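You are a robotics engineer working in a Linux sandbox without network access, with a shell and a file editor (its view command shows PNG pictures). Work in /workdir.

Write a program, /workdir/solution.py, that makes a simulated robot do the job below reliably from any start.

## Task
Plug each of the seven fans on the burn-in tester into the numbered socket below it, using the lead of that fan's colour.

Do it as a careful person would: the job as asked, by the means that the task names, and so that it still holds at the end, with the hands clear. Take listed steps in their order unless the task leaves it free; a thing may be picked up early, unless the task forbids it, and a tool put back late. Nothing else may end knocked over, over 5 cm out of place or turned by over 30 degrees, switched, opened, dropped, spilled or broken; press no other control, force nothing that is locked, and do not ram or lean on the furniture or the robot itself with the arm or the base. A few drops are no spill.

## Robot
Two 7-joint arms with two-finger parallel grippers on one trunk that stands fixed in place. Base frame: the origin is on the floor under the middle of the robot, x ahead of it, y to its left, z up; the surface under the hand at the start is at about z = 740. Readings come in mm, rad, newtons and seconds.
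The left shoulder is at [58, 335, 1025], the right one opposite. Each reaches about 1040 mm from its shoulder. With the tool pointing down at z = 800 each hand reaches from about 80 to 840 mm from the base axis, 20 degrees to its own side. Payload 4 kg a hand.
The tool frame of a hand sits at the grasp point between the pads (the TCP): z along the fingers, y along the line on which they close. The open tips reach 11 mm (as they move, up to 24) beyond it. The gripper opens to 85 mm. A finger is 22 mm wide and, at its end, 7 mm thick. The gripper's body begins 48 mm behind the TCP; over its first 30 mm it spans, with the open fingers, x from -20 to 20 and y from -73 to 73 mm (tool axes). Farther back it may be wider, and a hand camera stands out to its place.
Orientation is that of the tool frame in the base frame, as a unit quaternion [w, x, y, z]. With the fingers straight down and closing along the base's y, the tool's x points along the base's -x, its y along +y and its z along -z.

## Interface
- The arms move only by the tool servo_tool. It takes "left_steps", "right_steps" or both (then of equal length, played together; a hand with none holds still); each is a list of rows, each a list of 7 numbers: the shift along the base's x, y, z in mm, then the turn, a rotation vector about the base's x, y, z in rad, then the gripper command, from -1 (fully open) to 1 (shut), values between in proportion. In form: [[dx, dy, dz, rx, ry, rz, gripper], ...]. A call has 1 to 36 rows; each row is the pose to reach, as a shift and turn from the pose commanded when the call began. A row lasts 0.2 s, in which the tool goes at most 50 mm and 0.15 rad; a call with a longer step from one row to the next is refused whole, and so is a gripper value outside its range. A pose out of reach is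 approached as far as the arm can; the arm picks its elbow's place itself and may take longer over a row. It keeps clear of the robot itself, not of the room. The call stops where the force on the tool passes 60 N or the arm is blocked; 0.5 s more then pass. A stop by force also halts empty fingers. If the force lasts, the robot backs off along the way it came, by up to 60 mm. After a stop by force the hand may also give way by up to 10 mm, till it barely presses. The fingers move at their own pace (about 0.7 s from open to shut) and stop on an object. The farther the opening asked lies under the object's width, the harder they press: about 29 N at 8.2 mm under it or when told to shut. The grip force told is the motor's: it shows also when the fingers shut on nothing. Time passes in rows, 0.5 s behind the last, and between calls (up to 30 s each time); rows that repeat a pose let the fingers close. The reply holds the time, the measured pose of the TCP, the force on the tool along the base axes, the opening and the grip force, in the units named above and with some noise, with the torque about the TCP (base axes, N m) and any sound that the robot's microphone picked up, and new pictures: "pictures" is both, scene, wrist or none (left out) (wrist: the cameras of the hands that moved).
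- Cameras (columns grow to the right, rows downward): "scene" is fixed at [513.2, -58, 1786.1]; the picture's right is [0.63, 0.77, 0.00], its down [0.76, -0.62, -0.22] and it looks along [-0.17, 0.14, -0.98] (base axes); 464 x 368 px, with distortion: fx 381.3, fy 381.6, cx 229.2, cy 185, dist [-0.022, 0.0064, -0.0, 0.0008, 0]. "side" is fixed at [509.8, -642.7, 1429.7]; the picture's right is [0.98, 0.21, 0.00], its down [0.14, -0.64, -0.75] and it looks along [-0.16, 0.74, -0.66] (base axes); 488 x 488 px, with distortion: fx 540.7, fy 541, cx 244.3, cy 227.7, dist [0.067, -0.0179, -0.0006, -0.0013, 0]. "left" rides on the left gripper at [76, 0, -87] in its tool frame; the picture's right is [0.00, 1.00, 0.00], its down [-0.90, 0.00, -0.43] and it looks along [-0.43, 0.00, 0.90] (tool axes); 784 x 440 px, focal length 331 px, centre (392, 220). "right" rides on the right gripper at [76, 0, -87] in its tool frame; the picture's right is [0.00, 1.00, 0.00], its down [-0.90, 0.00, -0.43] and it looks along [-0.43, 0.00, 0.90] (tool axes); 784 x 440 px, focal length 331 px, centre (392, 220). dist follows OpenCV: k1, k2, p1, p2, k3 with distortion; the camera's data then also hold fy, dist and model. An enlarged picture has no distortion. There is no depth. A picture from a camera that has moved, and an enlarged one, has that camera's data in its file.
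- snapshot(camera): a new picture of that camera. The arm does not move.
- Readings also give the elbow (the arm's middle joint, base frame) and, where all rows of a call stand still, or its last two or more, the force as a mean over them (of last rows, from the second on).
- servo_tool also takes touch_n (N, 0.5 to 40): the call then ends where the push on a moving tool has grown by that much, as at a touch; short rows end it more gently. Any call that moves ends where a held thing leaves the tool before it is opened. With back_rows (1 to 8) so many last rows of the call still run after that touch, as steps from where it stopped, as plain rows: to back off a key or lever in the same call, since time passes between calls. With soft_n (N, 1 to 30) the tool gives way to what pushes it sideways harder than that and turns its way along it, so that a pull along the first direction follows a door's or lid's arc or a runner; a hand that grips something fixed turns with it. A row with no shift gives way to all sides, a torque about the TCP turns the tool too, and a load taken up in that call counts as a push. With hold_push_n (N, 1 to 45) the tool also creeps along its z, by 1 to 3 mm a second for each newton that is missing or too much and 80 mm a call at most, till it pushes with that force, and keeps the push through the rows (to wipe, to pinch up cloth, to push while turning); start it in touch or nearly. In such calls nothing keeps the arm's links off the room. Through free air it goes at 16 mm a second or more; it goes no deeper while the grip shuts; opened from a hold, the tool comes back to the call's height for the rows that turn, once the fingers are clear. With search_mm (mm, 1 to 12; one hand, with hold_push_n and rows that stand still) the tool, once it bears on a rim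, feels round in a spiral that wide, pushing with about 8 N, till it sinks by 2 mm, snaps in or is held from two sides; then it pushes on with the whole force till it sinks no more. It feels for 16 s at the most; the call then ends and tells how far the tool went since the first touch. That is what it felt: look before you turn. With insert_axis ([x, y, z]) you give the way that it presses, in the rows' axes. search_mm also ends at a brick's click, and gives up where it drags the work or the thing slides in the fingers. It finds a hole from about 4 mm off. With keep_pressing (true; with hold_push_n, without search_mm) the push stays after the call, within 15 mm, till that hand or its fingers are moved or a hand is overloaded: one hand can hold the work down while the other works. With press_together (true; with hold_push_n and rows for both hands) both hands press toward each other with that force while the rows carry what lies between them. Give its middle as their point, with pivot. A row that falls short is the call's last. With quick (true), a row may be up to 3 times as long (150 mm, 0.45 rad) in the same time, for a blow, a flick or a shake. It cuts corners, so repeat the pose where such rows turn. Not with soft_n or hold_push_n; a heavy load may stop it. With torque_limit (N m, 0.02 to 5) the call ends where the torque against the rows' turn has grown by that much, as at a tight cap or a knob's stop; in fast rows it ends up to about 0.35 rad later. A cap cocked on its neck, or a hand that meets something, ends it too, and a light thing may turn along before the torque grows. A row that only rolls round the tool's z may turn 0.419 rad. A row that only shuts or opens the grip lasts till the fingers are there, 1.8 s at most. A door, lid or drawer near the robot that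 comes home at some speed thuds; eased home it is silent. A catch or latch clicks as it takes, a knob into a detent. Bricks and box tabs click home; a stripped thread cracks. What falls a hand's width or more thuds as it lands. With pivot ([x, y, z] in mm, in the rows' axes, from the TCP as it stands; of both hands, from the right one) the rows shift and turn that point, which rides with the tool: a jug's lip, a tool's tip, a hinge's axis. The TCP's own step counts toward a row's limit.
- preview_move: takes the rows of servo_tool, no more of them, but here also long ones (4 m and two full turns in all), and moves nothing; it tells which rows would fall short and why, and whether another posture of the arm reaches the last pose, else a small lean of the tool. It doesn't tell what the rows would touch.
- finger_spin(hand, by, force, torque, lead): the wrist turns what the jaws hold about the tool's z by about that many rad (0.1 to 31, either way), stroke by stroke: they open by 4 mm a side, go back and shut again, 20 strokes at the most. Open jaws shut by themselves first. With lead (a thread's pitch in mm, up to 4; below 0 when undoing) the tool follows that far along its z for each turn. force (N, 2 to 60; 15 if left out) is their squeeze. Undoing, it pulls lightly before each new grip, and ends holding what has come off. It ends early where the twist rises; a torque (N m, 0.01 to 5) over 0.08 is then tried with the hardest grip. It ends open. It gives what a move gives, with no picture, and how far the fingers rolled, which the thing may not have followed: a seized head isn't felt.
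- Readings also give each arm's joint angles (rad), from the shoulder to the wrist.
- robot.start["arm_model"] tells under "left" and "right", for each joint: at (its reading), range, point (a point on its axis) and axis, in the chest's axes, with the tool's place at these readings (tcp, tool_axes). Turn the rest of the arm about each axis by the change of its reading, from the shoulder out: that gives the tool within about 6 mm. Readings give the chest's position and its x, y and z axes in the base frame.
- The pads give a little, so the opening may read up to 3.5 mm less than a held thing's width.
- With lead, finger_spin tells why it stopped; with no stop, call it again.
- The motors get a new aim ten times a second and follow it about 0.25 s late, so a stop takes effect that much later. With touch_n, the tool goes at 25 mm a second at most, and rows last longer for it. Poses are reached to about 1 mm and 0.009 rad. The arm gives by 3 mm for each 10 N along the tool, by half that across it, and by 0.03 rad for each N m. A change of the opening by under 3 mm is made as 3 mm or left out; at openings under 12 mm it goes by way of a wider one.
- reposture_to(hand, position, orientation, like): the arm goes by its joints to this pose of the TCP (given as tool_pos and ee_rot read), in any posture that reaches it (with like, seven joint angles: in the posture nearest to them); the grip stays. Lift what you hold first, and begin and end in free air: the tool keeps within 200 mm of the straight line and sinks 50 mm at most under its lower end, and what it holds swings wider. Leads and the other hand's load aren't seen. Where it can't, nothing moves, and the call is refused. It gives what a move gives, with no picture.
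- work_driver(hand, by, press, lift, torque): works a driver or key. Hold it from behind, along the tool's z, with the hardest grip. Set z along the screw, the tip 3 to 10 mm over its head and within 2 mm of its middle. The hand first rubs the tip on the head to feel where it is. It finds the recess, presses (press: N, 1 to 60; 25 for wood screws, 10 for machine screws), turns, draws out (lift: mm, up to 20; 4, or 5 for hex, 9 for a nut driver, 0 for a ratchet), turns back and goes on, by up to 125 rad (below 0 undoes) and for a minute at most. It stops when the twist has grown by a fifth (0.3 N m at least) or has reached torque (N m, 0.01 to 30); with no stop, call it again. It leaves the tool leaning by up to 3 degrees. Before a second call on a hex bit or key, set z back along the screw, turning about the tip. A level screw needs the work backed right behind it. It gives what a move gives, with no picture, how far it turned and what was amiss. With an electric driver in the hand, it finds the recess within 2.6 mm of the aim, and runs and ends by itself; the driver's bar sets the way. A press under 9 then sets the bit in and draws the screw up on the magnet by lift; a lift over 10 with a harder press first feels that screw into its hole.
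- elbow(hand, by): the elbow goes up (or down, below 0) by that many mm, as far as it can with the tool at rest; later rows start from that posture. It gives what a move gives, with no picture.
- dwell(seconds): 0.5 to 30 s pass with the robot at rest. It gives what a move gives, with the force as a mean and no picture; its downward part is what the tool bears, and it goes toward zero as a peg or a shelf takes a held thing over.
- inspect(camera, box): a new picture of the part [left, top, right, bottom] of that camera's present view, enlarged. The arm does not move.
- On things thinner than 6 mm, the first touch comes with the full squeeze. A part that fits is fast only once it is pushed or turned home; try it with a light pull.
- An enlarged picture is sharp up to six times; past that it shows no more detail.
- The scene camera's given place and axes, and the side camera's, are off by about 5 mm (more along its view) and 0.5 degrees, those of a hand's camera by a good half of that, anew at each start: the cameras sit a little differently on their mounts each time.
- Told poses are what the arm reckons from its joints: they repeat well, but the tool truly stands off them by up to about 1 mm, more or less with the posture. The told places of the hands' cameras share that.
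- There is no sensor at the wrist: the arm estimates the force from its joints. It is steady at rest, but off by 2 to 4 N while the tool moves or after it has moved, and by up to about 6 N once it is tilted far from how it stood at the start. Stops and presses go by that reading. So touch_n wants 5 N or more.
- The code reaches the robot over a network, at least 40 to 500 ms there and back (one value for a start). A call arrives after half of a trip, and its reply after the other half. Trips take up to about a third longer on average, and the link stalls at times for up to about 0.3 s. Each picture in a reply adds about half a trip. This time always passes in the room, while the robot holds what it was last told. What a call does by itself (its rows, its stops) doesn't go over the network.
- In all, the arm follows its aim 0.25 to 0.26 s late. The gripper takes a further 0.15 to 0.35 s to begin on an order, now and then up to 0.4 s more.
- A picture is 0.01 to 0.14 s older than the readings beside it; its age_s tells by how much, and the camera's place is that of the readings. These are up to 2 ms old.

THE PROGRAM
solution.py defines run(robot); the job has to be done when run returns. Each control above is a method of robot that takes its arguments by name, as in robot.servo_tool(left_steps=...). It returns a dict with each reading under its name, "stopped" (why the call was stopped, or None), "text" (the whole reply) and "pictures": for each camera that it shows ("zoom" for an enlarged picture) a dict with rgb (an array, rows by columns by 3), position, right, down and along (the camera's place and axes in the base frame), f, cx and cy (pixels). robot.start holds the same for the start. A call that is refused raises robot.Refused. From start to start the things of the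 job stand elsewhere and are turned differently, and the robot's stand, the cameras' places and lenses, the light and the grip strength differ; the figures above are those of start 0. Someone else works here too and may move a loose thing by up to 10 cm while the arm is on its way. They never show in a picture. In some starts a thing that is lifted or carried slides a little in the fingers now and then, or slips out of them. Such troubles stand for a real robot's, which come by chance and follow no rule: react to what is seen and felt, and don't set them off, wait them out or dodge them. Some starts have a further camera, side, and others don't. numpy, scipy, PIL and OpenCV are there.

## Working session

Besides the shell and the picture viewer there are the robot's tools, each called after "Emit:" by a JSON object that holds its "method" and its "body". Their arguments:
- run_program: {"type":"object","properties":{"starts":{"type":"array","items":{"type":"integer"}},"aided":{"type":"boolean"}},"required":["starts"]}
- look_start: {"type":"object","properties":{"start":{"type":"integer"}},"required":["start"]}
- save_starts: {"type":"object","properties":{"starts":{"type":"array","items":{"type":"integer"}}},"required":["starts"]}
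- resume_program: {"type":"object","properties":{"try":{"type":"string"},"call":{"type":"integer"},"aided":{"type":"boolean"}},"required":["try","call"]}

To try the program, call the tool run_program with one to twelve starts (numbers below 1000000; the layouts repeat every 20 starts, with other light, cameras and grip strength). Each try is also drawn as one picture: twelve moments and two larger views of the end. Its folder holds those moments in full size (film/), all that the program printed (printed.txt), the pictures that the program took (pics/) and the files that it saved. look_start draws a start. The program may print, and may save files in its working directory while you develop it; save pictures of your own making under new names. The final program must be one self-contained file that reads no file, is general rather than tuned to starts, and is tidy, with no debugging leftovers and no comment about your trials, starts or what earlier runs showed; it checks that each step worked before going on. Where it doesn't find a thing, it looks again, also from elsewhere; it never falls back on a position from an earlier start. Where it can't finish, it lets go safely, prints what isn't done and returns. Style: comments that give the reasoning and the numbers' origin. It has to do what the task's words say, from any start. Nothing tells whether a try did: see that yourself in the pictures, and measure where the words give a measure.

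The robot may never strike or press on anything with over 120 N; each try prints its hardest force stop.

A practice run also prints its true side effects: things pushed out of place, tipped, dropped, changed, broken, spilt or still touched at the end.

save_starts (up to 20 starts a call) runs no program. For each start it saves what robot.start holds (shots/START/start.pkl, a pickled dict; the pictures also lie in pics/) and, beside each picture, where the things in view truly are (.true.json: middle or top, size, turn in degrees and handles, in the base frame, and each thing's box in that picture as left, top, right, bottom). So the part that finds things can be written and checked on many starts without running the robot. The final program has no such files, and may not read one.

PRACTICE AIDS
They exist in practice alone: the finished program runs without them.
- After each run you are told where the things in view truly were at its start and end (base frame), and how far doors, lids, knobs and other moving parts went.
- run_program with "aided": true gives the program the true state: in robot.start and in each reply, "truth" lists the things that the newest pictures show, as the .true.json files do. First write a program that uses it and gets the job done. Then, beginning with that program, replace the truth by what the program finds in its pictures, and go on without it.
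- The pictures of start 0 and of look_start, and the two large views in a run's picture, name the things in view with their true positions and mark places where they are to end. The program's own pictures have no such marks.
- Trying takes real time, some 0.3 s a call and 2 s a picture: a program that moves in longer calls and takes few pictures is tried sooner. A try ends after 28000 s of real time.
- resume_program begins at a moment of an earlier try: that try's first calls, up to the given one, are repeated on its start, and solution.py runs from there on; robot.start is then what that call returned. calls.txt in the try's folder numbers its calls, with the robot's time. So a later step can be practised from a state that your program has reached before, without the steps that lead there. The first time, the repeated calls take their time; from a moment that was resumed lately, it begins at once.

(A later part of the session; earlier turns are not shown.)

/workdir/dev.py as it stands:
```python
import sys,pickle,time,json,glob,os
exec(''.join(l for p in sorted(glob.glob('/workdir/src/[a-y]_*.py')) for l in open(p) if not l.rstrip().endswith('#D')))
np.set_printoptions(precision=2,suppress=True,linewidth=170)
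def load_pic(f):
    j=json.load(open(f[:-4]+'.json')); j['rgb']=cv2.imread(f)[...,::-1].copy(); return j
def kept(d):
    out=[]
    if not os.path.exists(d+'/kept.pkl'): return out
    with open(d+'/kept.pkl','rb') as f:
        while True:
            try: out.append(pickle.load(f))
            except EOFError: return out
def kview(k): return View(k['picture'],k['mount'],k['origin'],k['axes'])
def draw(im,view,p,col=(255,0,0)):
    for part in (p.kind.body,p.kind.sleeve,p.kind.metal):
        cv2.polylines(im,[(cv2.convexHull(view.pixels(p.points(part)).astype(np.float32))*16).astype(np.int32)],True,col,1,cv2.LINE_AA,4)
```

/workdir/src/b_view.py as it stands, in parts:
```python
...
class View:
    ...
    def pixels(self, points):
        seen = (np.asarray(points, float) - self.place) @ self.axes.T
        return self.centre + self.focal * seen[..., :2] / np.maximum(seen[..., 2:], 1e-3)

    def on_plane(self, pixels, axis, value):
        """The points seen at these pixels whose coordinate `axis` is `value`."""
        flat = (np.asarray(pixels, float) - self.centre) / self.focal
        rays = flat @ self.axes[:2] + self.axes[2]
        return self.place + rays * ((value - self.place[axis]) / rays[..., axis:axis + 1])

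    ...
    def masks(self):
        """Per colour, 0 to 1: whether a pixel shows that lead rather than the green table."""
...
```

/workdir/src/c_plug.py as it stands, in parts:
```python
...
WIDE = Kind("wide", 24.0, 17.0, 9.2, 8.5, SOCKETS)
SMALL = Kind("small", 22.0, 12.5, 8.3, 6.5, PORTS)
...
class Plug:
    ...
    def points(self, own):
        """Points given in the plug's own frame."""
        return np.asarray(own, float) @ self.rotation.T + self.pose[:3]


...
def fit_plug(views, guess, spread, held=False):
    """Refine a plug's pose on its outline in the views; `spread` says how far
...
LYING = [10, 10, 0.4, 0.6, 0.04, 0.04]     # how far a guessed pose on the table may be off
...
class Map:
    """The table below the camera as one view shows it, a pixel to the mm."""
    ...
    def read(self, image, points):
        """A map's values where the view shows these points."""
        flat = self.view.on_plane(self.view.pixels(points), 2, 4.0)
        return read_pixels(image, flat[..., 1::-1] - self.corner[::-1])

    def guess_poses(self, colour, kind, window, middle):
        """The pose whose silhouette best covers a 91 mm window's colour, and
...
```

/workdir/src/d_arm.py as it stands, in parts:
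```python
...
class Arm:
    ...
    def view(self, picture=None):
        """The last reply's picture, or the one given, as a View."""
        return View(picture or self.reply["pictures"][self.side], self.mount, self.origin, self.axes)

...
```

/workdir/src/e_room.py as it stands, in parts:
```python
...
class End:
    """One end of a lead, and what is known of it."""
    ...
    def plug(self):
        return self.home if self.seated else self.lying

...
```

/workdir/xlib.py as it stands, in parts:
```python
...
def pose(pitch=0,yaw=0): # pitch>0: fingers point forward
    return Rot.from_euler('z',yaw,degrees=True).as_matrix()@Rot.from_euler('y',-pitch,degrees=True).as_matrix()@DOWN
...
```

```bash
cd /workdir && cat src/f_job.py
```

```text
# ----------------------------------------------------------------- the job

TRIES = 8           # failures in a row after which a lead is given up
STEPS = 120         # some four times what the job needs

SEARCH, SHIFT, SOCKET, PORT = range(4)      # the stages of a lead
FREE, MAKING_WAY, CROSSING = range(3)       # kinds of shifts, the most welcome first


@dataclass
class Shift:
    end: End
    spot: Plug
    rank: tuple     # the lower, the sooner


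class Job:
    def __init__(self, robot):
        self.left, self.right = Arm(robot, "left"), Arm(robot, "right")
        self.busy = None    # the arm that is over the tester
        self.leads = []
        self.table = None       # the map of the last look
        self.just_seen = None   # the lead that it was aimed at, until something is touched

    @property
    def ends(self):
        return [end for lead in self.leads for end in lead.ends]

    # ---- arms

    def park(self, arm):
        """Take a hand up and aside, where the other one has room."""
        place = (np.array([450, 430 * arm.sign, TABLE_Z + 270]) - arm.origin) @ arm.axes
        if arm.place[2] < place[2] - 100:
            arm.move(np.r_[arm.place[:2], place[2] - 100])
        arm.move(place, arm.axes.T)

    def use(self, arm):
        if self.busy not in (None, arm):
            self.park(self.busy)
        self.busy = arm
        return arm

    def arm_at(self, y):
        """The arm that works at this y; the other one makes way."""
        base_y = (self.left.origin + self.left.axes @ [0, y, 0])[1]
        return self.use(self.left if base_y > 40 else self.right)

    # ---- looking

    def survey(self):
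        """Find the tester, calibrate both cameras on its holes and read the fans' colours."""
        for x, height in ((400, 320), (480, 380), (340, 380)):
            views = []
            for arm, y in ((self.left, 220), (self.right, -150)):
                arm.move(np.array([x, y, TABLE_Z + height]), turn(pitch=0.45), rest=2, pictures="wrist")
                views.append(arm.view())
            if found := find_panel_edge(views):
                break
        else:
            raise Trouble("the tester was not found")
        log('edge', found) #D
        origin, yaw = found
        self.left.unwind()
        self.right.unwind()
        self.park(self.right)
        views = []
        for arm in (self.left, self.right):
            self.use(arm)
            pictures = []
            for aside in (0, -40, 40):
                arm.origin, arm.axes = origin, turn(yaw)
                # Near and far, turned and tilted: that tells the mount's errors from the tester's.
                for x, y, z, swing, pitch in ((-30, 160, 150, 0, 25), (-60, 120, 95, 20, 10), (-60, 120, 95, -20, 10),
                                              (-60, 60, 65, 0, 20), (-10, 40, 130, 0, 0)):
                    arm.move(np.array([x, (y + aside) * arm.sign, z]), turn(*np.radians([swing, pitch])),
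                             rest=2, pictures="wrist")
                    pictures.append(arm.reply["pictures"][arm.side])
                mount, fitted_origin, fitted_yaw, count = adjust_camera(pictures, origin, yaw)
                log('calib', mount, fitted_origin, np.degrees(fitted_yaw), count) #D
                if count >= 18:     # five pictures show about 30 holes
                    break
            else:
                raise Trouble(f"the {arm.side} camera did not show the sockets")
            origin, yaw = fitted_origin, fitted_yaw
            arm.mount, arm.origin, arm.axes = mount, origin, turn(yaw)
            views += [arm.view(picture) for picture in pictures]
        colours = fan_colours(views)
        log(colours) #D
        self.leads = [Lead(number, colour) for number, colour in enumerate(colours)]

    def look(self, x, y):
        """Look down at the table round a point and note the loose plugs and cords in view."""
        arm = self.arm_at(y)
        self.just_seen = None
        arm.travel(np.array([np.clip(x + 35, -130, -30), y, 180.0]), turn(pitch=-0.15), CLEAR, rest=1, pictures="wrist")
        self.table = Map(arm.view(), [end.home for end in self.ends if end.seated])
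        for lead in self.leads:
            found = self.table.plugs(lead.colour, [end.kind for end in lead.loose]) if lead.loose else {}
            for end in lead.loose:
                if end.kind in found:
                    end.lying = found[end.kind]
                    end.near = end.lying.pose[:2]
                elif end.lying and self.table.covers(end.lying):
                    end.lying = None
            if found and all(end.seated or end.kind in found for end in lead.ends):
                lead.cord = self.table.cord(lead.wide.plug, lead.small.plug)
        log('look', arm.side, x, y, ' '.join(f'{e.colour[:2]}{e.kind.name[0].upper()}({e.lying.pose[0]:.0f},{e.lying.pose[1]-e.hole[1]:.0f},{np.degrees(e.lying.pose[3]):.0f},q{e.lying.quality:.2f})' for e in self.ends if e.lying and not e.seated and self.table.covers(e.lying))) #D
        keep('over', picture=self.table.view.picture, mount=arm.mount, origin=arm.origin, axes=arm.axes, seated=[(e.colour, e.kind.name) for e in self.ends if e.seated]); sketch(self.table.view, [e.lying for e in self.ends if e.lying and not e.seated], 'look', [l.cord for l in self.leads if l.loose]) #D

    def find(self, lead):
        """Look afresh for a lead's loose plugs: where they were last, then from other places."""
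        for end in lead.loose:
            end.lying = None
        x, y = np.mean([end.near for end in lead.loose], axis=0)
        for along, across in ((0, 0), (25, -50), (-60, 50), (-30, -150), (-30, 150)):
            self.look(min(x, -90) + along, y + across)
            if all(end.lying for end in lead.loose):
                self.just_seen = lead
                return
        raise Trouble("it was not seen on the table")

    # ---- planning

    def surroundings(self, end, own_cord=True):
        """Points of the hard things and of the cords that the fingers could meet at this plug."""
        hard = [other.bulk for other in self.ends if other is not end]
        cords = [lead.cord for lead in self.leads if lead.loose and (own_cord or end not in lead.ends)]
        return np.vstack([PANEL, *hard]), np.vstack([np.zeros((0, 3)), *cords])

    def best_spot(self, end, places):
        """The first of these places where the fingers have room to lay a plug, else the one
        with most; and that room."""
        hard, cords = self.surroundings(end, own_cord=False)
        spots = []
        for x, y in places:
            grip = next(grips(end.laid_at(x, y)))
            spots.append((min(grip.room(hard), 2 * ROOMY), min(grip.room(cords), CORD / 2), end.laid_at(x, y)))
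        room, _, spot = max(spots, key=lambda rated: rated[:2], default=(0, 0, None))
        return spot, room

    def lane_spot(self, end, x):
        """A place for a plug before its hole, near x, and the room there."""
        offsets = sorted(product(range(-30, 7, 6), range(-6, 7, 3)), key=lambda by: abs(by[0]) + 2 * abs(by[1]))
        return self.best_spot(end, np.add(offsets, [x, end.hole[1] + ASIDE * (end.kind is SMALL)]))

    def refuge(self, lead, end, other):
        """The nearest place for a plug outside the ground of the other leads, back or toward
        its own lane, and the room there."""
        side = np.sign(other.number - lead.number)
        offsets = sorted(product(range(-96, 13, 6), side * np.arange(0, 41, 4)), key=np.linalg.norm)

        def allowed(x, y):
            apart = y - lead.small.lying.pose[1] if end.kind is WIDE else lead.wide.lying.pose[1] - y
            # The arms don't reach the table nearer than 250 mm to the trunk's axis.
            return apart > 20 and (self.left.origin + self.left.axes @ [x, y, 0])[0] > 265 and all(
                neighbour.claims([x + along, y]) < -end.kind.width / 2 - CORD for along in (-12, 0, 12)
                for neighbour in self.leads if neighbour is not lead and neighbour.flat)

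        return self.best_spot(end, list(islice((place for place in offsets + end.lying.pose[:2] if allowed(*place)), 8)))

    def next_shift(self, lead):
        """The next move of a lead's walk to its lane, or None.

        A carried plug drapes its cord over whatever it passes. If that lead lies on top of this
        one elsewhere, the two end up linked like a chain. So a lead waits until its ground is
        free of other plugs, and a plug that lies in the loop of a lead before it makes way.
        """
        if not lead.flat or lead.shifts >= SHIFTS:
            return None
        others = [other for other in self.leads if other is not lead and other.flat]
        blocked = any(lead.claims(end.lying.pose) > 0 for other in others for end in other.ends)
        options = []
        for end, x in lead.wishes():
            spot, room = self.lane_spot(end, x)
            crossing = blocked or any(other.claims(spot.pose) > -end.kind.width / 2 for other in others)
            options.append((end, spot, room, CROSSING if crossing else FREE))
        for end, other in product(lead.ends, others):
            behind = end.offset[0] < min(other.wide.offset[0], other.small.offset[0]) - 15
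            if behind and other.claims(end.lying.pose) > 0 and other.wishes():
                options.append((end, *self.refuge(lead, end, other), MAKING_WAY))
        shifts = []
        for end, spot, room, kind in options:
            if room >= ROOMY and np.linalg.norm(spot.pose[:2] - end.lying.pose[:2]) > 7:
                hard, cords = self.surroundings(end)
                grip = best_grip(end.lying, hard, cords)
                shifts.append(Shift(end, spot, (kind, -min(grip.room(hard), grip.room(cords) - CORD / 2, ROOMY))))
        return min(shifts, key=lambda shift: shift.rank, default=None)

    def urgency(self, lead):
        """When a lead's turn comes: its stage, then its place within that stage.

        Cords that stand out from the panel bar the fingers from the table below, so the leads
        are first sorted into their lanes while they lie flat. The wide plugs then go in from
        the right, as each draws its small plug toward the right neighbour. The small plugs
        come last, since their cords fill the room that the hand needs over the sockets.
        """
        if not all(end.lying for end in lead.loose):
            return SEARCH, 0, lead.number
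        if shift := self.next_shift(lead):
            return SHIFT, *shift.rank, abs(lead.wide.hole[1] - 20 - self.table.view.place[1])
        return (PORT, 0, lead.number) if lead.wide.seated else (SOCKET, 0, -lead.number)

    def next_lead(self):
        def turn_of(lead):
            stage, kind, *order = self.urgency(lead)
            # A lead that keeps failing lets the others by; they may be what hinders it.
            return stage + lead.failures // 4, kind, lead.failures // 2, order

        return min((lead for lead in self.leads if lead.loose and lead.failures < TRIES), key=turn_of, default=None)

    # ---- handling

    def measure_lying(self, arm, end):
        """Fit a loose plug in a close-up. A cord may hold it up, somewhere along the line of the last look."""
        seen, far = end.lying, self.table.view
        near = arm.close_up(seen.pose[:3], 160, 130)
        fits = [fit_plug([near], seen, [3, 3, 0.6, 0.2, 0.08, 0.15])]
        if fits[0].quality < 0.8:
            ray = np.r_[(far.place - seen.pose[:3]) / (far.place[2] - seen.pose[2]), 0, 0, 0]
            fits += [fit_plug([near, far], Plug(seen.colour, seen.kind, seen.pose + rise * ray), [3, 3, 3, 0.3, 0.4, 0.6])
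                     for rise in (0, 4, 8, 13, 19, 26)]
        plug = max(fits, key=lambda plug: plug.quality + 0.1 * (plug is fits[0]))
        log('hover', plug.quality, plug.pose, np.array([f.quality for f in fits[1:]]) if len(fits) > 1 else ''); sketch(near, plug, 'hover'); keep('hover', picture=near.picture, mount=arm.mount, origin=arm.origin, axes=arm.axes, guess=seen.pose, kind=end.kind.name, colour=end.colour) #D
        if plug.quality < GOOD:
            raise Trouble("it was not where it had been seen")
        return plug

    def pick(self, arm, end):
        """Measure a loose plug from close by and take it. Returns the grip."""
        grip = best_grip(end.lying, *self.surroundings(end), end.missed)
        arm.gap = grip.gap
        arm.travel(np.r_[grip.place[:2], LOW], grip.rotation, LOW)
        arm.reach(grip.place + [0, 0, 40], grip.rotation, rest=1, touch_n=8)
        return self.grasp(arm, end, self.measure_lying(arm, end))

    def grasp(self, arm, end, plug):
        """Come down on a measured plug and shut the fingers. Returns the grip."""
        hard, cords = self.surroundings(end)
        grip = best_grip(plug, hard, cords, end.missed)
        end.missed.add(grip.number)
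        log('grip', grip.number, (grip.place - plug.pose[:3]) @ grip.rotation, angles(grip.rotation), grip.gap, grip.firm, grip.room(hard), grip.room(cords)) #D
        arm.gap = grip.gap
        arm.reach(grip.place + [0, 0, 14], grip.rotation, touch_n=8)
        if not arm.move(grip.place, grip.rotation, touch_n=7, step=3):
            log('touched', arm.place - grip.place, arm.force) #D
            # From on top of a cord the pads still reach the plug.
            if arm.place[2] > grip.place[2] + CORD:
                raise Trouble("the fingers met something on their way down")
        opening = arm.set_gap(0)
        log('shut', opening, arm.place - grip.place, arm.force) #D
        if abs(opening - end.kind.width) > 1.5:
            raise Trouble(f"the fingers shut to {opening:.1f} mm")
        # The fingers have drawn the plug into their middle and squared it.
        plug.pose[3] += np.arctan(np.tan(angles(arm.rotation)[0] - plug.pose[3]))
        plug.pose[:3] -= arm.rotation[:, 1] * ((plug.pose[:3] - arm.place) @ arm.rotation[:, 1])
        arm.hold(plug)
        end.missed.clear()
        return grip

    def carry_over(self, arm, pose, height):
        """Take the held plug to a pose by way of a level path at `height`, away from the panel."""
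        now = arm.held.pose
        arm.carry(np.r_[min(now[0], -45), now[1], max(height, now[2]), now[3:]])
        arm.carry(np.r_[pose[:2], height, pose[3:]])
        if pose[2] != height:
            arm.carry(pose)

    def lay_down(self, arm, spot):
        """Lay the held plug on a spot, pointing at the panel as far as the wrist turns."""
        hand_yaw, yaw = angles(arm.rotation)[0], arm.held.pose[3]
        yaw += np.clip(hand_yaw - yaw, -MAX_YAW, MAX_YAW) - hand_yaw
        log('lay', spot.pose[:2], yaw) #D
        # At 20 mm the fingertips pass over other plugs; at 45 over seated ones too.
        low, high = sorted([spot.pose[1], arm.held.pose[1]])
        barred = any(end.seated and low - 22 < end.hole[1] < high + 22 for end in self.ends if end.kind is WIDE)
        self.carry_over(arm, np.r_[spot.pose[:2], 20, yaw, 0, 0], 45 if barred else 20)
        arm.move(arm.place + [0, 0, spot.pose[2] + 0.5 - arm.held.pose[2]], touch_n=6, step=3)
        arm.release()

    def plug_in(self, arm, end, trusting):
        kind = end.kind
        # The plug is measured over the dark table, where every colour shows.
        self.carry_over(arm, np.r_[-45, end.hole[1:], 0, 0, 0], max(end.hole[2], 45))
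        guess = arm.held
        view = arm.close_up(guess.pose[:3], 130, 130)
        plug = fit_plug([view], guess, [0.7, 2, 3, 0.04, 0.06, 0.06], held=True)
        log('held', plug.quality, plug.pose - guess.pose); sketch(view, plug, 'held') #D
        keep('held', picture=view.picture, mount=arm.mount, origin=arm.origin, axes=arm.axes, guess=guess.pose, kind=kind.name, colour=guess.colour, place=arm.place, rotation=arm.rotation) #D
        if plug.quality > GOOD and np.linalg.norm(plug.pose[:3] - guess.pose[:3]) < 3:
            # From above, height and pitch show no better than they are known from the pick.
            plug.pose += (guess.pose - plug.pose) * [0, 0, 0.6, 0, 0.6, 0]
            arm.hold(plug)
        elif not trusting:
            raise Trouble("it had slid in the fingers")
        before = end.home.pose - [kind.tip + 3, 0, 0, 0, 0, 0]
        arm.carry(before - [3, 0, 0, 0, 0, 0])
        arm.carry(before)
        self.push_home(arm, end)

    def push_home(self, arm, end):
        """Push the held plug straight into its hole until it snaps, and let it go."""
        start, way = arm.place, end.home.pose[0] - arm.held.pose[0]
        sent = 0
        # The arm gives 1.5 mm for each 10 N, so steps of 3 mm raise the push gently up to
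        # the 30 N that the stiffest push fit takes.
        for by in [max(way - 2, 1)] + [3] * 7:
            arm.shift(np.array([by, 0, 0]), step=2)
            sent += by
            log('   push', sent, arm.place - start, arm.force, arm.reply.get('heard')) #D
            snapped = "snap" in (arm.reply.get("heard") or "")
            if snapped or arm.force[0] < -32 or not arm.holds():
                break
        # Take the strain off first, or the hand would jump at the panel as it opens.
        arm.shift(np.array([arm.place[0] - start[0] - sent, 0, 0]), step=3)
        log('rest', snapped, arm.held.pose - end.home.pose, arm.force) #D
        if not snapped:
            arm.move(start + [min(way - end.kind.tip - 3, 0), 0, 0])
            raise Trouble("it did not snap in")
        arm.release()
        end.seated, end.lying = True, None

    @contextmanager
    def handling(self, arm, end):
        """If the handling of a plug fails, lay down what the hand still holds and open it."""
        try:
            yield
        except Trouble as trouble:
            log('failed', end, trouble, str(arm.reply['stopped'])[:70]) #D
            if arm.holds():
                try:
                    self.lay_down(arm, self.lane_spot(end, FRONT)[0])
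                except Trouble as trouble:
                    log('let go:', trouble) #D
                    arm.move(np.r_[arm.place[:2], FINGER_REACH + 2], touch_n=7)
            if arm.gap == 0:
                arm.release()
            raise

    # ---- the steps

    def work_on(self, lead):
        """Do one step with a lead: lay one of its plugs elsewhere or plug it in."""
        expected = self.urgency(lead)[:2]
        if self.just_seen is not lead:
            self.find(lead)
        if self.urgency(lead)[:2] > expected:
            return      # the fresh look shows that its turn has not come yet
        shift = self.next_shift(lead)
        end, spot = (shift.end, shift.spot) if shift else (lead.loose[0], None)
        arm = self.arm_at(lead.wide.hole[1] - 20)
        self.just_seen = None
        log('=====', end, f'MOVE{shift.rank[0]}' if spot else '', arm.side, arm.reply['time']) #D
        with self.handling(arm, end):
            grip = self.pick(arm, end)
            if spot:
                self.lay_down(arm, spot)
                lead.shifts += 1
                end.near = spot.pose[:2]
            elif grip.firm:
                self.plug_in(arm, end, trusting=lead.failures % 3 == 2)
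            else:
                end.missed.add(grip.number)
                raise Trouble("there was no room for a firm grip")
        lead.failures = 0
        if spot:
            self.find(lead)

    def check(self, lead):
        """Look at a lead's socket and port and note which plugs are in; push home one that stands out."""
        y = lead.wide.hole[1] - 20
        for end in lead.ends:
            arm = self.arm_at(y)
            self.just_seen = None
            if np.linalg.norm(arm.place - [-20, y, CLEAR]) > 5:
                arm.travel(np.array([-20, y, CLEAR]), turn(pitch=0.35), CLEAR)
                arm.set_gap(40)
                keep('check', picture=arm.robot.snapshot(camera=arm.side)['pictures'][arm.side], number=lead.number) #D
            view = arm.close_up(end.home.pose[:3], 130, 130)
            plug = max((fit_plug([view], Plug(end.colour, end.kind, end.home.pose - [out, 0, 0, 0, 0, 0]), IN_HOLE)
                        for out in (0, 4, 8)), key=lambda plug: plug.quality)
            out = end.home.pose[0] - plug.pose[0]
            keep('checkzoom', picture=view.picture, mount=arm.mount, origin=arm.origin, axes=arm.axes, colour=lead.colour, number=lead.number, kind=end.kind.name, seated=end.seated) #D
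            # Against its fan, half of a small plug's outline is faint; an empty hole scores under 0.2.
            there = plug.quality > 0.35 and out < end.kind.tip + 1
            if (there and out < 2) != end.seated or there and out >= 2: log('CHECK', end, end.seated, plug.quality, out); sketch(view, plug, 'check') #D
            end.seated = there and out < 2
            if there:
                end.lying = None
            if there and not end.seated:
                with self.handling(arm, end):
                    arm.gap = end.kind.width + 9
                    arm.move(np.r_[plug.pose[:2], CLEAR], turn())
                    self.grasp(arm, end, plug)
                    self.push_home(arm, end)

    def attempt(self, step, lead):
        """Run a step; returns whether it went without trouble."""
        try:
            step(lead)
        except Trouble as trouble:
            print(f"Trouble with the {lead.colour} lead: {trouble}.") if lead.failures < 2 else None
            log('TROUBLE', lead.colour, trouble) #D
            lead.failures += 1
            return False
        return True

    def run(self):
        self.survey()
        for y in (-220, 0, 200):
            self.look(-90, y)
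        for _ in range(STEPS):
            if lead := self.next_lead():
                if not self.attempt(self.work_on, lead):
                    # What went wrong may have pulled at the plugs round about.
                    for other in self.leads[max(lead.number - 1, 0):lead.number + 2]:
                        if other is lead or len(other.loose) < 2:
                            self.attempt(self.check, other)
            else:
                for lead in self.leads[::-1]:
                    self.attempt(self.check, lead)
                if not self.next_lead():
                    break

    def finish(self):
        """Take the hands away and tell how the job stands."""
        for arm in (self.left, self.right):
            if arm is self.busy:
                self.park(arm)
        undone = [str(end) for end in self.ends if not end.seated]
        log('END', undone, self.busy.reply['time']) #D
        if not self.leads:
            print("No fan is plugged in.")
        elif undone:
            print("Not plugged in:", "; ".join(undone) + ".")
        else:
            print("All seven fans are plugged in.")


def run(robot):
    job = Job(robot)
    try:
        job.run()
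    except Trouble as trouble:
        print(f"Stopped: {trouble}.")
    job.finish()
```

```bash
cd /workdir && cat sum.sh tr.sh fin.py looks.py; ./sum.sh 023 60; ls runs | tail
```

```text
#!/bin/bash
for d in $(ls -d runs/$1_* | sort -t t -k3 -n); do echo "## $d  moves $(grep -c MOVE $d/trace.txt) picks $(grep -c ===== $d/trace.txt) looks $(grep -c '^look' $d/trace.txt)"; grep 'FAULT\|TROUBLE\|^END\|JOINTS\|touched\|let go\|CHECK' $d/trace.txt | sed 's/  */ /g; s/\[ /[/g; s/the \(wide\|small\) plug of the \([a-z]*\) lead/\2-\1/g' | cut -c1-170 | uniq -c | head -${2:-14}; done
#!/bin/bash
# usage: tr.sh run_dir pattern before after
grep -v '^   push\|^start\|JOINTS' $1/trace.txt | sed 's/  */ /g; s/\[ /[/g; s/the \(wide\|small\) plug of the \([a-z]*\) lead/\2-\1/' | awk '/^ ->/{printf " %s",$2; next}{printf "\n%s",substr($0,1,190)}' | grep -m${5:-1} -B$3 -A$4 "$2"
exec(open('/workdir/dev.py').read())
# usage: fin.py 'NNN_*' -> strip of the final check views per run (plane x=0..), v/a.png
ims=[]
for d in sorted(glob.glob('/workdir/runs/'+sys.argv[1]),key=lambda d:int(d.split('start')[1])):
    ks={k['number']:k for t,k in kept(d) if t=='check'}
    if len(ks)<7: print(d,'no check'); continue
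    row=np.hstack([ks[n]['picture']['rgb'][20:300,392-75:392+75,::-1] for n in range(6,-1,-1)]).copy()
    row=cv2.resize(row,None,fx=.66,fy=.66,interpolation=cv2.INTER_AREA)
    cv2.putText(row,d.split('start')[1],(3,20),0,.6,(0,255,255),2); ims.append(row)
if len(ims)%2: ims.append(ims[0]*0)
cv2.imwrite('/workdir/v/a.png',np.vstack([np.hstack(ims[i:i+2]) for i in range(0,len(ims),2)]))
import cv2,glob,numpy as np,sys,re
# usage: looks.py run_dir first last  -> v/a.png of look pictures numbered first..last
d,a,b=sys.argv[1],int(sys.argv[2]),int(sys.argv[3]); sc=float(sys.argv[4]) if len(sys.argv)>4 else .55
fs=[f for f in sorted(glob.glob(d+'/s*look*')) if a<=int(f.split('/')[-1][1:4])<=b]
ims=[]
for f in fs:
    im=cv2.imread(f)[0:330,140:644]; im=cv2.resize(im,None,fx=sc,fy=sc,interpolation=cv2.INTER_AREA); cv2.putText(im,f.split('/')[-1][:4],(3,14),0,.45,(0,255,255),1); ims.append(im)
n=min(len(ims),int(1400/ims[0].shape[1]))
while len(ims)%n: ims.append(ims[0]*0)
cv2.imwrite('/workdir/v/a.png',np.vstack([np.hstack(ims[i:i+n]) for i in range(0,len(ims),n)]))
s=''
for l in open(d+'/trace.txt'):
    if l.startswith('====='): m=re.match(r'===== the (\w+) plug of the (\w\w)',l); s+=' '+m[2]+m[1][0].upper()+('m' if 'MOVE' in l else '')
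    if l.startswith('TROUBLE'): s+='!'
    if l.startswith('   -> ') and last.startswith('look'): s+=' '+l.split()[1][1:]
    last=l
print(s)
## runs/023_start3  moves 8 picks 36 looks 44
      1 FAULT ('white', 'wide') [-16.54 -159.6 30.53]
      1 TROUBLE white it did not snap in
      1 FAULT ('green', 'wide') [-23.24 0.02 29.47]
      1 TROUBLE green it slipped out of the fingers
      1 FAULT ('blue', 'wide') [-45.08 160.24 44.7 ]
      1 TROUBLE blue it slipped out of the fingers
      1 FAULT ('pink', 'small') [26.08 200.75 82.12]
      1 TROUBLE pink it slipped out of the fingers
      1 FAULT ('blue', 'small') [34.28 119.57 82. ]
      1 TROUBLE blue it did not snap in
      1 TROUBLE blue there was no room for a firm grip
      1 CHECK yellow-wide True 1.0 3.15
      1 TROUBLE yellow it did not snap in
      1 FAULT ('yellow', 'small') [-31.26 37.3 81.6 ]
      1 TROUBLE yellow it slipped out of the fingers
      1 TROUBLE yellow there was no room for a firm grip
      1 FAULT ('green', 'small') [-10.07 -40.98 82.22]
      1 TROUBLE green it slipped out of the fingers
      1 TROUBLE green there was no room for a firm grip
      1 FAULT ('purple', 'small') [9.82 -117.99 81.82]
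      1 TROUBLE purple it slipped out of the fingers
      1 TROUBLE purple there was no room for a firm grip
      1 FAULT ('white', 'small') [25.83 -200.47 81.96]
      1 TROUBLE white it slipped out of the fingers
      1 END [] 1160.1
## runs/023_start18  moves 8 picks 34 looks 57
      1 FAULT ('white', 'wide') [-16.45 -159.45 31.21]
      1 TROUBLE white it did not snap in
      1 FAULT ('green', 'wide') [-23.61 -0.54 30.74]
      1 TROUBLE green it slipped out of the fingers
      1 FAULT ('blue', 'wide') [-45. 157.88 45.45]
      1 TROUBLE blue it slipped out of the fingers
      1 FAULT ('pink', 'small') [25.88 199.94 81.22]
      1 TROUBLE pink it slipped out of the fingers
      1 FAULT ('blue', 'small') [34.4 119.84 82.4 ]
      1 TROUBLE blue it did not snap in
      1 TROUBLE blue there was no room for a firm grip
      1 FAULT ('yellow', 'small') [-29.9 37.85 81.85]
      1 TROUBLE yellow it slipped out of the fingers
      1 TROUBLE yellow there was no room for a firm grip
      1 FAULT ('green', 'small') [-11.14 -42.69 81.93]
      1 TROUBLE green it slipped out of the fingers
      1 TROUBLE green it was not seen on the table
      1 FAULT ('purple', 'small') [10.15 -123.41 81.46]
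      1 TROUBLE purple it slipped out of the fingers
      1 TROUBLE green it was not seen on the table
      1 FAULT ('white', 'small') [26.73 -200. 81.89]
      1 TROUBLE white it slipped out of the fingers
      1 TROUBLE green there was no room for a firm grip
      1 END [] 1358.9
022_start1
022_start13
022_start14
022_start17
022_start4
022_start5
022_start6
022_start9
023_start18
023_start3
```

```bash
cd /workdir && ls runs/023_start3 | grep -v '^s[0-9]' ; python fin.py '023_*'; ./tr.sh runs/023_start3 'CHECK' 16 22
```

```text
calls.txt
film
film.png
kept.pkl
pics
printed.txt
solution.py
trace.txt
hover 1.0 [-34.06 117.82 4.22 -0.2 0.01 0. ]  s061
grip 0 [-3. -0. 21.34] [-0.2 -0. 0. ] 21.5 True 5.44 15.59
shut 12.4 [-0.19 0.48 0.5 ] [1.4 0.3 -0.8]
held 1.0 [-0.07 0.38 -0.11 -0. 0. -0. ] s062
FAULT ('blue', 'small') [34.28 119.57 82. ]
rest False [1.35 -0.01 8.34 -0. -0. -0.01] [0.1 -0.5 -0.4]
failed blue-small it did not snap in None
TROUBLE blue it did not snap in
look left -90 117.66 blS(-18,-23,-15,q0.97) yeS(-34,-2,-11,q0.99) s063
===== blue-small left 623.7
hover 1.0 [-17.85 96.61 4.3 -0.26 0.01 -0. ]  s064
grip 11 [-16. 0. 21.26] [-0.26 -0. -0. ] 17.5 False -3.67 2.11
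shut 12.4 [-0.5 -0.73 -1.1 ] [-3. -1.5 2. ]
failed blue-small there was no room for a firm grip None
lay [-48. 124.] 0.0
TROUBLE blue there was no room for a firm grip
CHECK yellow-wide True 1.0 3.15 s065
grip 0 [-2. -0. 18.97] [0.05 -0. 0. ] 26.0 True 3.93 22.58
shut 17.2 [0.55 -0.12 0.78] [1.1 -0.8 0.4]
rest False [1.34 -0.82 -1.4 0.05 0.01 0. ] [-2.2 -1.5 0. ]
failed yellow-wide it did not snap in None
lay [-54. 80.] 0.0
TROUBLE yellow it did not snap in
look left -90 57.1 blS(-33,-2,-10,q1.00) yeW(-56,-0,-1,q1.00) yeS(-39,-2,-2,q1.00) grS(-34,-3,-12,q0.92) s066
===== yellow-wide left 680.0
hover 1.0 [-55.93 79.67 4.6 -0.01 0.01 -0. ]  s067
grip 0 [-2. 0. 20.96] [-0.01 -0. -0. ] 26.0 True 12.33 17.09
shut 16.8 [0.53 -0.23 -0.4 ] [0.2 -0.8 0.3]
held 1.0 [-0.03 -0.04 -0.36 0. -0.01 0. ] s068
rest True [-0.28 -0.43 0.15 -0. 0. -0. ] [-1.4 -1.6 -0.1]
look left -90 38.02 blS(-33,-2,-10,q1.00) yeS(-35,-3,-10,q1.00) grS(-34,-2,-12,q0.97) s069
===== yellow-small left 706.2
hover 1.0 [-34.06 37.32 4.2 -0.17 0.01 0. ]  s070
grip 0 [-3. -0. 21.33] [-0.17 -0. 0. ] 21.5 True 4.64 16.47
shut 12.4 [1.34 0.14 0.92] [0.7 -0.4 1.3]
FAULT ('yellow', 'small') [-31.26 37.3 81.6 ]
failed yellow-small it slipped out of the fingers None
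TROUBLE yellow it slipped out of the fingers
look left -90 37.4 blS(-32,-2,-9,q1.00) yeS(-19,-10,-8,q1.00) grS(-33,-2,-12,q0.97) s071
```

View /workdir/v/a.png

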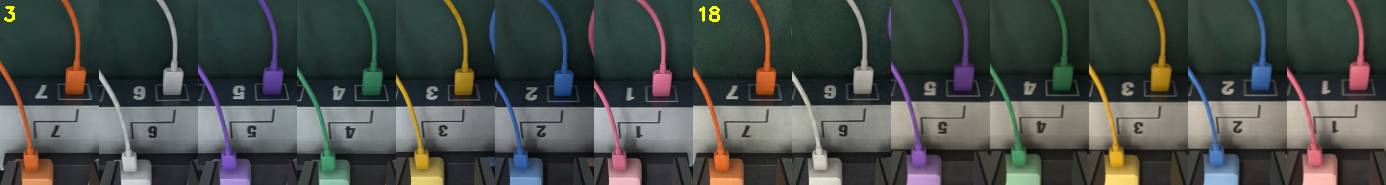

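```bash
cd /workdir && ./tr.sh runs/023_start18 "FAULT ('green', 'small')" 1 60 | grep -v '^held\|^shut\|^hover' | cut -c1-150
```

```text
FAULT ('green', 'small') [-11.14 -42.69 81.93]
failed green-small it slipped out of the fingers None
TROUBLE green it slipped out of the fingers
look left -90 -43.17 yeS(-34,-2,-10,q1.00) puS(-37,-4,-15,q1.00) s070
look left -65 -93.17 yeS(-33,-2,-11,q1.00) puS(-36,-4,-14,q1.00) whS(-36,-5,-14,q0.74) s071
look left -150 6.83 blS(-33,-3,-11,q1.00) yeS(-34,-2,-11,q1.00) puS(-37,-5,-15,q0.99) s072
look right -120 -193.17 puS(-36,-4,-13,q1.00) whS(-35,-5,-13,q0.97) orS(-33,-2,-11,q1.00) s073
look left -120 106.83 blS(-33,-3,-12,q1.00) yeS(-34,-3,-12,q0.85) s074
TROUBLE green it was not seen on the table
look left -90 -43.17 yeS(-34,-2,-10,q1.00) puS(-37,-5,-14,q1.00) s075
look left -65 -93.17 yeS(-34,-2,-10,q1.00) grS(-29,-22,-24,q0.57) puS(-37,-4,-14,q1.00) whS(-36,-5,-15,q0.74) s076
look right -90 -124.24 puS(-36,-4,-13,q1.00) whS(-35,-5,-14,q1.00) s077
===== purple-small left 893.3
grip 0 [-3. -0. 21.21] [-0.24 -0. 0. ] 21.5 True 7.89 13.91
FAULT ('purple', 'small') [10.15 -123.41 81.46]
failed purple-small it slipped out of the fingers None
TROUBLE purple it slipped out of the fingers
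look left -90 -62.0 yeS(-34,-2,-10,q1.00) grS(-27,-26,-27,q0.57) puS(-21,-8,-7,q1.00) s079
look right -90 -128.05 puS(-20,-8,-6,q1.00) whS(-36,-5,-14,q0.97) s080
===== purple-small left 957.1
grip 3 [-6. -0. 21.22] [-0.11 -0. 0. ] 17.5 True 2.12 10.82
rest True [0.34 0.36 -0. 0. -0. 0. ] [-2.8 0.7 1.3]
look left -90 -65.75 yeS(-34,-2,-10,q1.00) s083
look right -65 -115.75 whS(-35,-5,-15,q0.81) s084
look left -150 -15.75  s085
look right -120 -215.75 whS(-35,-5,-14,q1.00) orS(-34,-2,-10,q0.83) s086
look left -120 84.25 yeS(-34,-3,-12,q0.89) s087
TROUBLE green it was not seen on the table
look left -90 116.98 blS(-33,-3,-12,q1.00) yeS(-34,-3,-12,q0.99) s088
look left -90 -65.75 yeS(-33,-2,-10,q1.00) grS(-26,-25,-26,q0.57) s089
look right -90 -204.89 whS(-35,-5,-13,q1.00) orS(-33,-2,-10,q1.00) s090
===== white-small right 1047.7
grip 0 [-3. 0. 21.12] [-0.24 -0. -0. ] 21.5 True 7.16 15.43
FAULT ('white', 'small') [26.73 -200. 81.89]
failed white-small it slipped out of the fingers None
TROUBLE white it slipped out of the fingers
look right -90 -204.71 whS(-16,0,-0,q1.00) orS(-33,-2,-10,q1.00) s093
===== white-small right 1103.7
grip 2 [-6. -0. 21.24] [-0.01 -0. 0.01] 21.5 True 2.76 11.01
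rest True [0.74 0.43 0.84 -0. -0. 0. ] [-2. -0. 2.4]
look right -90 -282.25 orS(-33,-2,-9,q1.00) s096
===== orange-small right 1135.8
grip 0 [-3. 0. 21.2] [-0.17 -0. -0. ] 21.5 True 8.27 14.36
rest True [0.89 0.46 0.52 0. 0.01 0. ] [-0.5 2.8 -0.2]
look left -90 117.22 blS(-33,-3,-12,q1.00) yeS(-34,-3,-12,q0.99) s099
===== blue-small left 1172.8
```

```bash
cd /workdir && python - <<'E'
import cv2,numpy as np,glob
ims=[]
for n in (70,76,83,89):
    f=glob.glob(f'runs/023_start18/s{n:03d}*')[0]
    im=cv2.imread(f)[120:320,270:510]; ims.append(cv2.resize(im,None,fx=1.5,fy=1.5,interpolation=cv2.INTER_CUBIC))
cv2.imwrite('v/a.png',np.hstack(ims))
E
./tr.sh runs/023_start18 "===== green-small" 1 8 5 | tail -42 | cut -c1-150
```

```text
look left -90 -43.71 yeS(-34,-2,-10,q1.00) grS(-35,-3,-12,q1.00) puS(-37,-5,-14,q0.99) s068
===== green-small left 820.9
hover 1.0 [-34.81 -42.97 4.24 -0.22 0.01 0. ]  s069
grip 0 [-3. -0. 21.31] [-0.22 -0. 0. ] 21.5 True 6.65 15.78
shut 12.2 [0.88 -0.1 0.98] [-1. -0.6 1.6]
FAULT ('green', 'small') [-11.14 -42.69 81.93]
failed green-small it slipped out of the fingers None
TROUBLE green it slipped out of the fingers
look left -90 -43.17 yeS(-34,-2,-10,q1.00) puS(-37,-4,-15,q1.00) s070
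look left -65 -93.17 yeS(-33,-2,-11,q1.00) puS(-36,-4,-14,q1.00) whS(-36,-5,-14,q0.74) s071
--
look right -65 -115.15 grS(-28,-19,-19,q0.59) s106
===== green-small left 1239.7
hover 0.58 [-35.33 -64.7 31.86 -0.45 0.31 0.15] [0. 0. 0.27 0.3 0.09 0.58] s107
grip 11 [-15.23 -0.72 14.16] [-0.45 -0. 0.15] 17.5 False -0.02 19.76
shut 12.9 [-0.19 0.41 -0.14] [-0.3 1.1 2.4]
failed green-small there was no room for a firm grip None
lay [-48. -36.] 0.0
TROUBLE green there was no room for a firm grip
look left -90 -58.9 grS(-31,-5,-15,q1.00) s108
===== green-small left 1285.0
hover 1.0 [-30.89 -44.64 4.29 -0.27 0.02 0.02]  s109
grip 0 [-3. -0. 21.61] [-0.27 -0. 0.02] 21.5 True 3.47 15.13
shut 12.2 [-0.16 0.66 0.23] [0.5 0.3 1.2]
held 1.0 [-0.15 -1.18 -1.21 0. 0. 0. ] s110
rest True [1.03 -0.38 0.15 0. -0. -0. ] [-3.1 0.9 1.6]
END [] 1358.9
```

View /workdir/v/a.png

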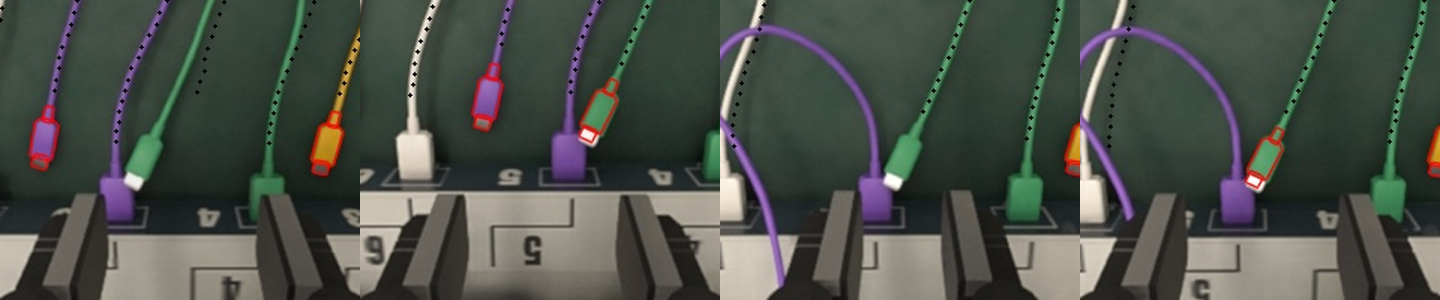

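```bash
cd /workdir && cat dev.py | head -30; cat t_cord.py | head -30
```

```text
import sys,pickle,time,json,glob,os
exec(''.join(l for p in sorted(glob.glob('/workdir/src/[a-y]_*.py')) for l in open(p) if not l.rstrip().endswith('#D')))
np.set_printoptions(precision=2,suppress=True,linewidth=170)
def load_pic(f):
    j=json.load(open(f[:-4]+'.json')); j['rgb']=cv2.imread(f)[...,::-1].copy(); return j
def kept(d):
    out=[]
    if not os.path.exists(d+'/kept.pkl'): return out
    with open(d+'/kept.pkl','rb') as f:
        while True:
            try: out.append(pickle.load(f))
            except EOFError: return out
def kview(k): return View(k['picture'],k['mount'],k['origin'],k['axes'])
def draw(im,view,p,col=(255,0,0)):
    for part in (p.kind.body,p.kind.sleeve,p.kind.metal):
        cv2.polylines(im,[(cv2.convexHull(view.pixels(p.points(part)).astype(np.float32))*16).astype(np.int32)],True,col,1,cv2.LINE_AA,4)
exec(open('/workdir/dev.py').read())
from multiprocessing import Pool
COL='pink blue yellow green purple white orange'.split()
def one(d):
    out=[]
    for n,k in enumerate([k for t,k in kept(d) if t=='over'][::3]):
        v=kview(k); homes={(c,kd.name):End(i,c,kd).home for i,c in enumerate(COL) for kd in (WIDE,SMALL)}
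        m=Map(v,[homes[s] for s in k['seated']])
        for c in COL:
            kinds=[kd for kd in (WIDE,SMALL) if (c,kd.name) not in k['seated']]
            f=m.plugs(c,kinds) if kinds else {}
            if f and len(f)==len(kinds):
                p=m.cord(*[f.get(kd) or homes[c,kd.name] for kd in (WIDE,SMALL)])
                out.append((np.linalg.norm(np.diff(p,axis=0),axis=1).sum(),d,n*3,c,len(kinds),min(q.pose[0] for q in f.values())))
    return out
R=sum(Pool(8).map(one,sorted(glob.glob('runs/'+sys.argv[1]))),[])
L=np.array([r[0] for r in R]); print(len(L),np.percentile(L,[0,1,5,50,95,100]))
for r in sorted(R)[:12]: print(r)
```

```bash
cd /workdir && cat > t_raised.py <<'E'
exec(open('/workdir/dev.py').read())
COL='pink blue yellow green purple white orange'.split()
K=kept('runs/023_start18')
def raised(view,plug,z,pitch=0):
    p=view.on_plane(view.pixels(plug.pose[:3]),2,z)
    return Plug(plug.colour,plug.kind,np.r_[p,plug.pose[3],pitch,0])
last=None
for n,(t,k) in enumerate(K):
    if t=='over':
        v=kview(k); last=v
        if ('green','wide') not in k['seated'] or ('green','small') in k['seated']: continue
        homes={(c,kd.name):End(i,c,kd).home for i,c in enumerate(COL) for kd in (WIDE,SMALL)}
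        m=Map(v,[homes[s] for s in k['seated']])
        own=m.masks['green']
        thick = cv2.GaussianBlur(cv2.blur(own, (10, 10)), (0, 0), 2)
        evidence = np.pad(np.maximum(own, 0.5 * m.anything), 45).astype(np.float32)
        i, j = np.unravel_index(thick.argmax(), thick.shape)
        if thick[i,j]<.55: continue
        gs=m.guess_poses('green',SMALL,evidence[i:i + 91, j:j + 91], m.points[i, j])
        if not gs: print(n,'no guess'); continue
        g=gs[0]
        f=fit_plug([v],g,LYING)
        if f.quality>.9: continue
        print(n,v.place,'flat',f.quality.round(2),f.pose)
        for z in (20,35,50):
            for sp in ([10,10,5,.6,.04,.04],[10,10,8,.6,.3,.3]):
                f=fit_plug([v],raised(v,g,z),sp); print('    ',z,f.quality.round(2),f.pose)
    if t=='hover' and k['colour']=='green' and k['kind']=='small' and k['guess'][0]>-30:
        near=kview(k); seen=Plug('green',SMALL,k['guess'])
        for z in (4,12,23,30,37,45):
            f=fit_plug([near,last],raised(last,seen,z),[3, 3, 3, 0.3, 0.4, 0.6]); print('hover',z,f.quality.round(2),f.pose)
E
python t_raised.py | tail -62
```

```text
     35 0.91 [-35.31 -64.38  30.67  -0.36   0.02   0.  ]
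     35 1.0 [-35.1  -65.1   32.84  -0.38   0.08   0.16]
     50 0.85 [-36.77 -65.25  35.63  -0.36   0.01   0.01]
     50 0.95 [-37.2  -66.93  42.16  -0.45   0.34   0.19]
172 no guess
173 [-146.04   84.86  279.13] flat 0.66 [-29.07 -79.     4.19  -0.58  -0.     0.01]
     20 0.61 [-36.29 -69.08  20.74  -0.6   -0.01   0.  ]
     20 0.61 [-37.83 -66.97  24.15  -0.66  -0.26  -0.03]
     35 0.62 [-39.48 -64.5   28.4   -0.59  -0.01  -0.01]
     35 0.59 [-40.39 -63.72  28.92  -0.63  -0.17   0.07]
     50 0.45 [-45.34 -56.43  41.15  -0.6   -0.01  -0.01]
     50 0.57 [-47.94 -53.41  45.92  -0.65  -0.25   0.34]
183 no guess
184 [-116.18  -67.91  277.33] flat 0.55 [-26.51 -65.18   4.22  -0.45   0.    -0.  ]
     20 0.97 [-34.34 -64.58  26.9   -0.42   0.    -0.01]
     20 0.99 [-35.23 -64.77  30.77  -0.47   0.37   0.02]
     35 0.93 [-36.74 -64.59  33.91  -0.41   0.    -0.  ]
     35 0.96 [-36.99 -64.72  35.41  -0.38  -0.22   0.01]
     50 0.85 [-38.91 -64.52  39.6   -0.41   0.     0.01]
     50 0.97 [-39.34 -64.85  42.53  -0.36  -0.36   0.14]
185 [-118.36 -204.09  276.45] flat 0.55 [-25.97 -49.49   4.24  -0.27   0.01   0.02]
     20 0.93 [-32.44 -59.9   23.47  -0.23   0.02   0.02]
     20 1.0 [-32.13 -59.8   23.16  -0.33   0.16   0.01]
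     35 0.89 [-34.03 -62.65  28.24  -0.24   0.01   0.  ]
     35 1.0 [-34.35 -63.62  29.8   -0.39   0.24  -0.01]
     50 0.77 [-37.09 -66.98  35.98  -0.25   0.02  -0.02]
     50 0.88 [-36.2  -67.07  35.75  -0.28   0.07  -0.11]
197 [-119.26 -205.1   278.15] flat 0.58 [-25.88 -49.54   4.25  -0.26   0.     0.02]
     20 0.92 [-31.97 -59.4   22.27  -0.22   0.01   0.02]
     20 0.99 [-31.75 -59.5   22.27  -0.34   0.18  -0.02]
     35 0.89 [-34.19 -63.01  28.5   -0.23   0.01   0.  ]
     35 0.97 [-34.38 -63.98  30.11  -0.38   0.25  -0.04]
     50 0.7 [-37.77 -67.87  37.16  -0.25   0.02  -0.02]
     50 0.92 [-37.52 -69.53  39.65  -0.4    0.26  -0.15]
203 no guess
206 [-116.59   35.49  278.63] flat 0.54 [-26.02 -76.92   4.24  -0.49   0.02  -0.  ]
     20 0.96 [-34.29 -67.64  26.22  -0.53   0.02  -0.01]
     20 1.0 [-34.46 -67.35  27.14  -0.47   0.33  -0.09]
     35 0.97 [-35.64 -65.94  30.32  -0.54   0.    -0.01]
     35 1.0 [-35.93 -65.46  31.51  -0.54  -0.01  -0.13]
     50 0.94 [-37.55 -63.51  36.26  -0.54  -0.01  -0.01]
     50 1.0 [-39.15 -61.39  41.44  -0.56  -0.14  -0.29]
209 [-116.38  -66.01  277.33] flat 0.5 [-26.36 -65.57   4.23  -0.47   0.01  -0.  ]
     20 0.96 [-34.46 -64.8   27.34  -0.42   0.    -0.01]
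     20 0.99 [-36.61 -64.99  34.93  -0.47   0.39   0.15]
     35 0.86 [-36.82 -64.73  33.84  -0.41   0.     0.  ]
     35 0.96 [-36.97 -64.87  35.16  -0.38  -0.24   0.04]
     50 0.84 [-39.15 -64.61  39.86  -0.42   0.     0.01]
     50 0.94 [-39.56 -65.01  43.15  -0.36  -0.36   0.02]
210 [ -93.3  -113.86  278.05] flat 0.59 [-27.76 -58.9    4.23  -0.34   0.    -0.01]
     20 1.0 [-33.1  -63.29  24.01  -0.37   0.02  -0.01]
     20 1.0 [-33.23 -63.87  26.25  -0.39   0.1   -0.11]
     35 0.89 [-34.96 -64.48  30.73  -0.37   0.02   0.  ]
     35 0.99 [-34.3  -64.73  30.8   -0.39   0.1    0.01]
     50 0.84 [-36.68 -65.53  36.6   -0.36   0.01   0.01]
     50 0.95 [-37.07 -67.1   42.73  -0.45   0.33   0.19]
hover 4 0.0 [-28.5  -60.01   6.97  -0.39   0.1   -0.46]
hover 12 0.14 [-31.16 -61.66  15.87  -0.36   0.01   0.04]
hover 23 0.12 [-32.53 -62.38  21.08  -0.26  -0.27   0.15]
hover 30 0.58 [-35.3  -64.68  31.84  -0.45   0.3    0.11]
hover 37 0.58 [-35.34 -64.67  31.95  -0.45   0.3    0.08]
hover 45 0.04 [-36.39 -66.49  39.72  -0.44   0.28   0.23]
```

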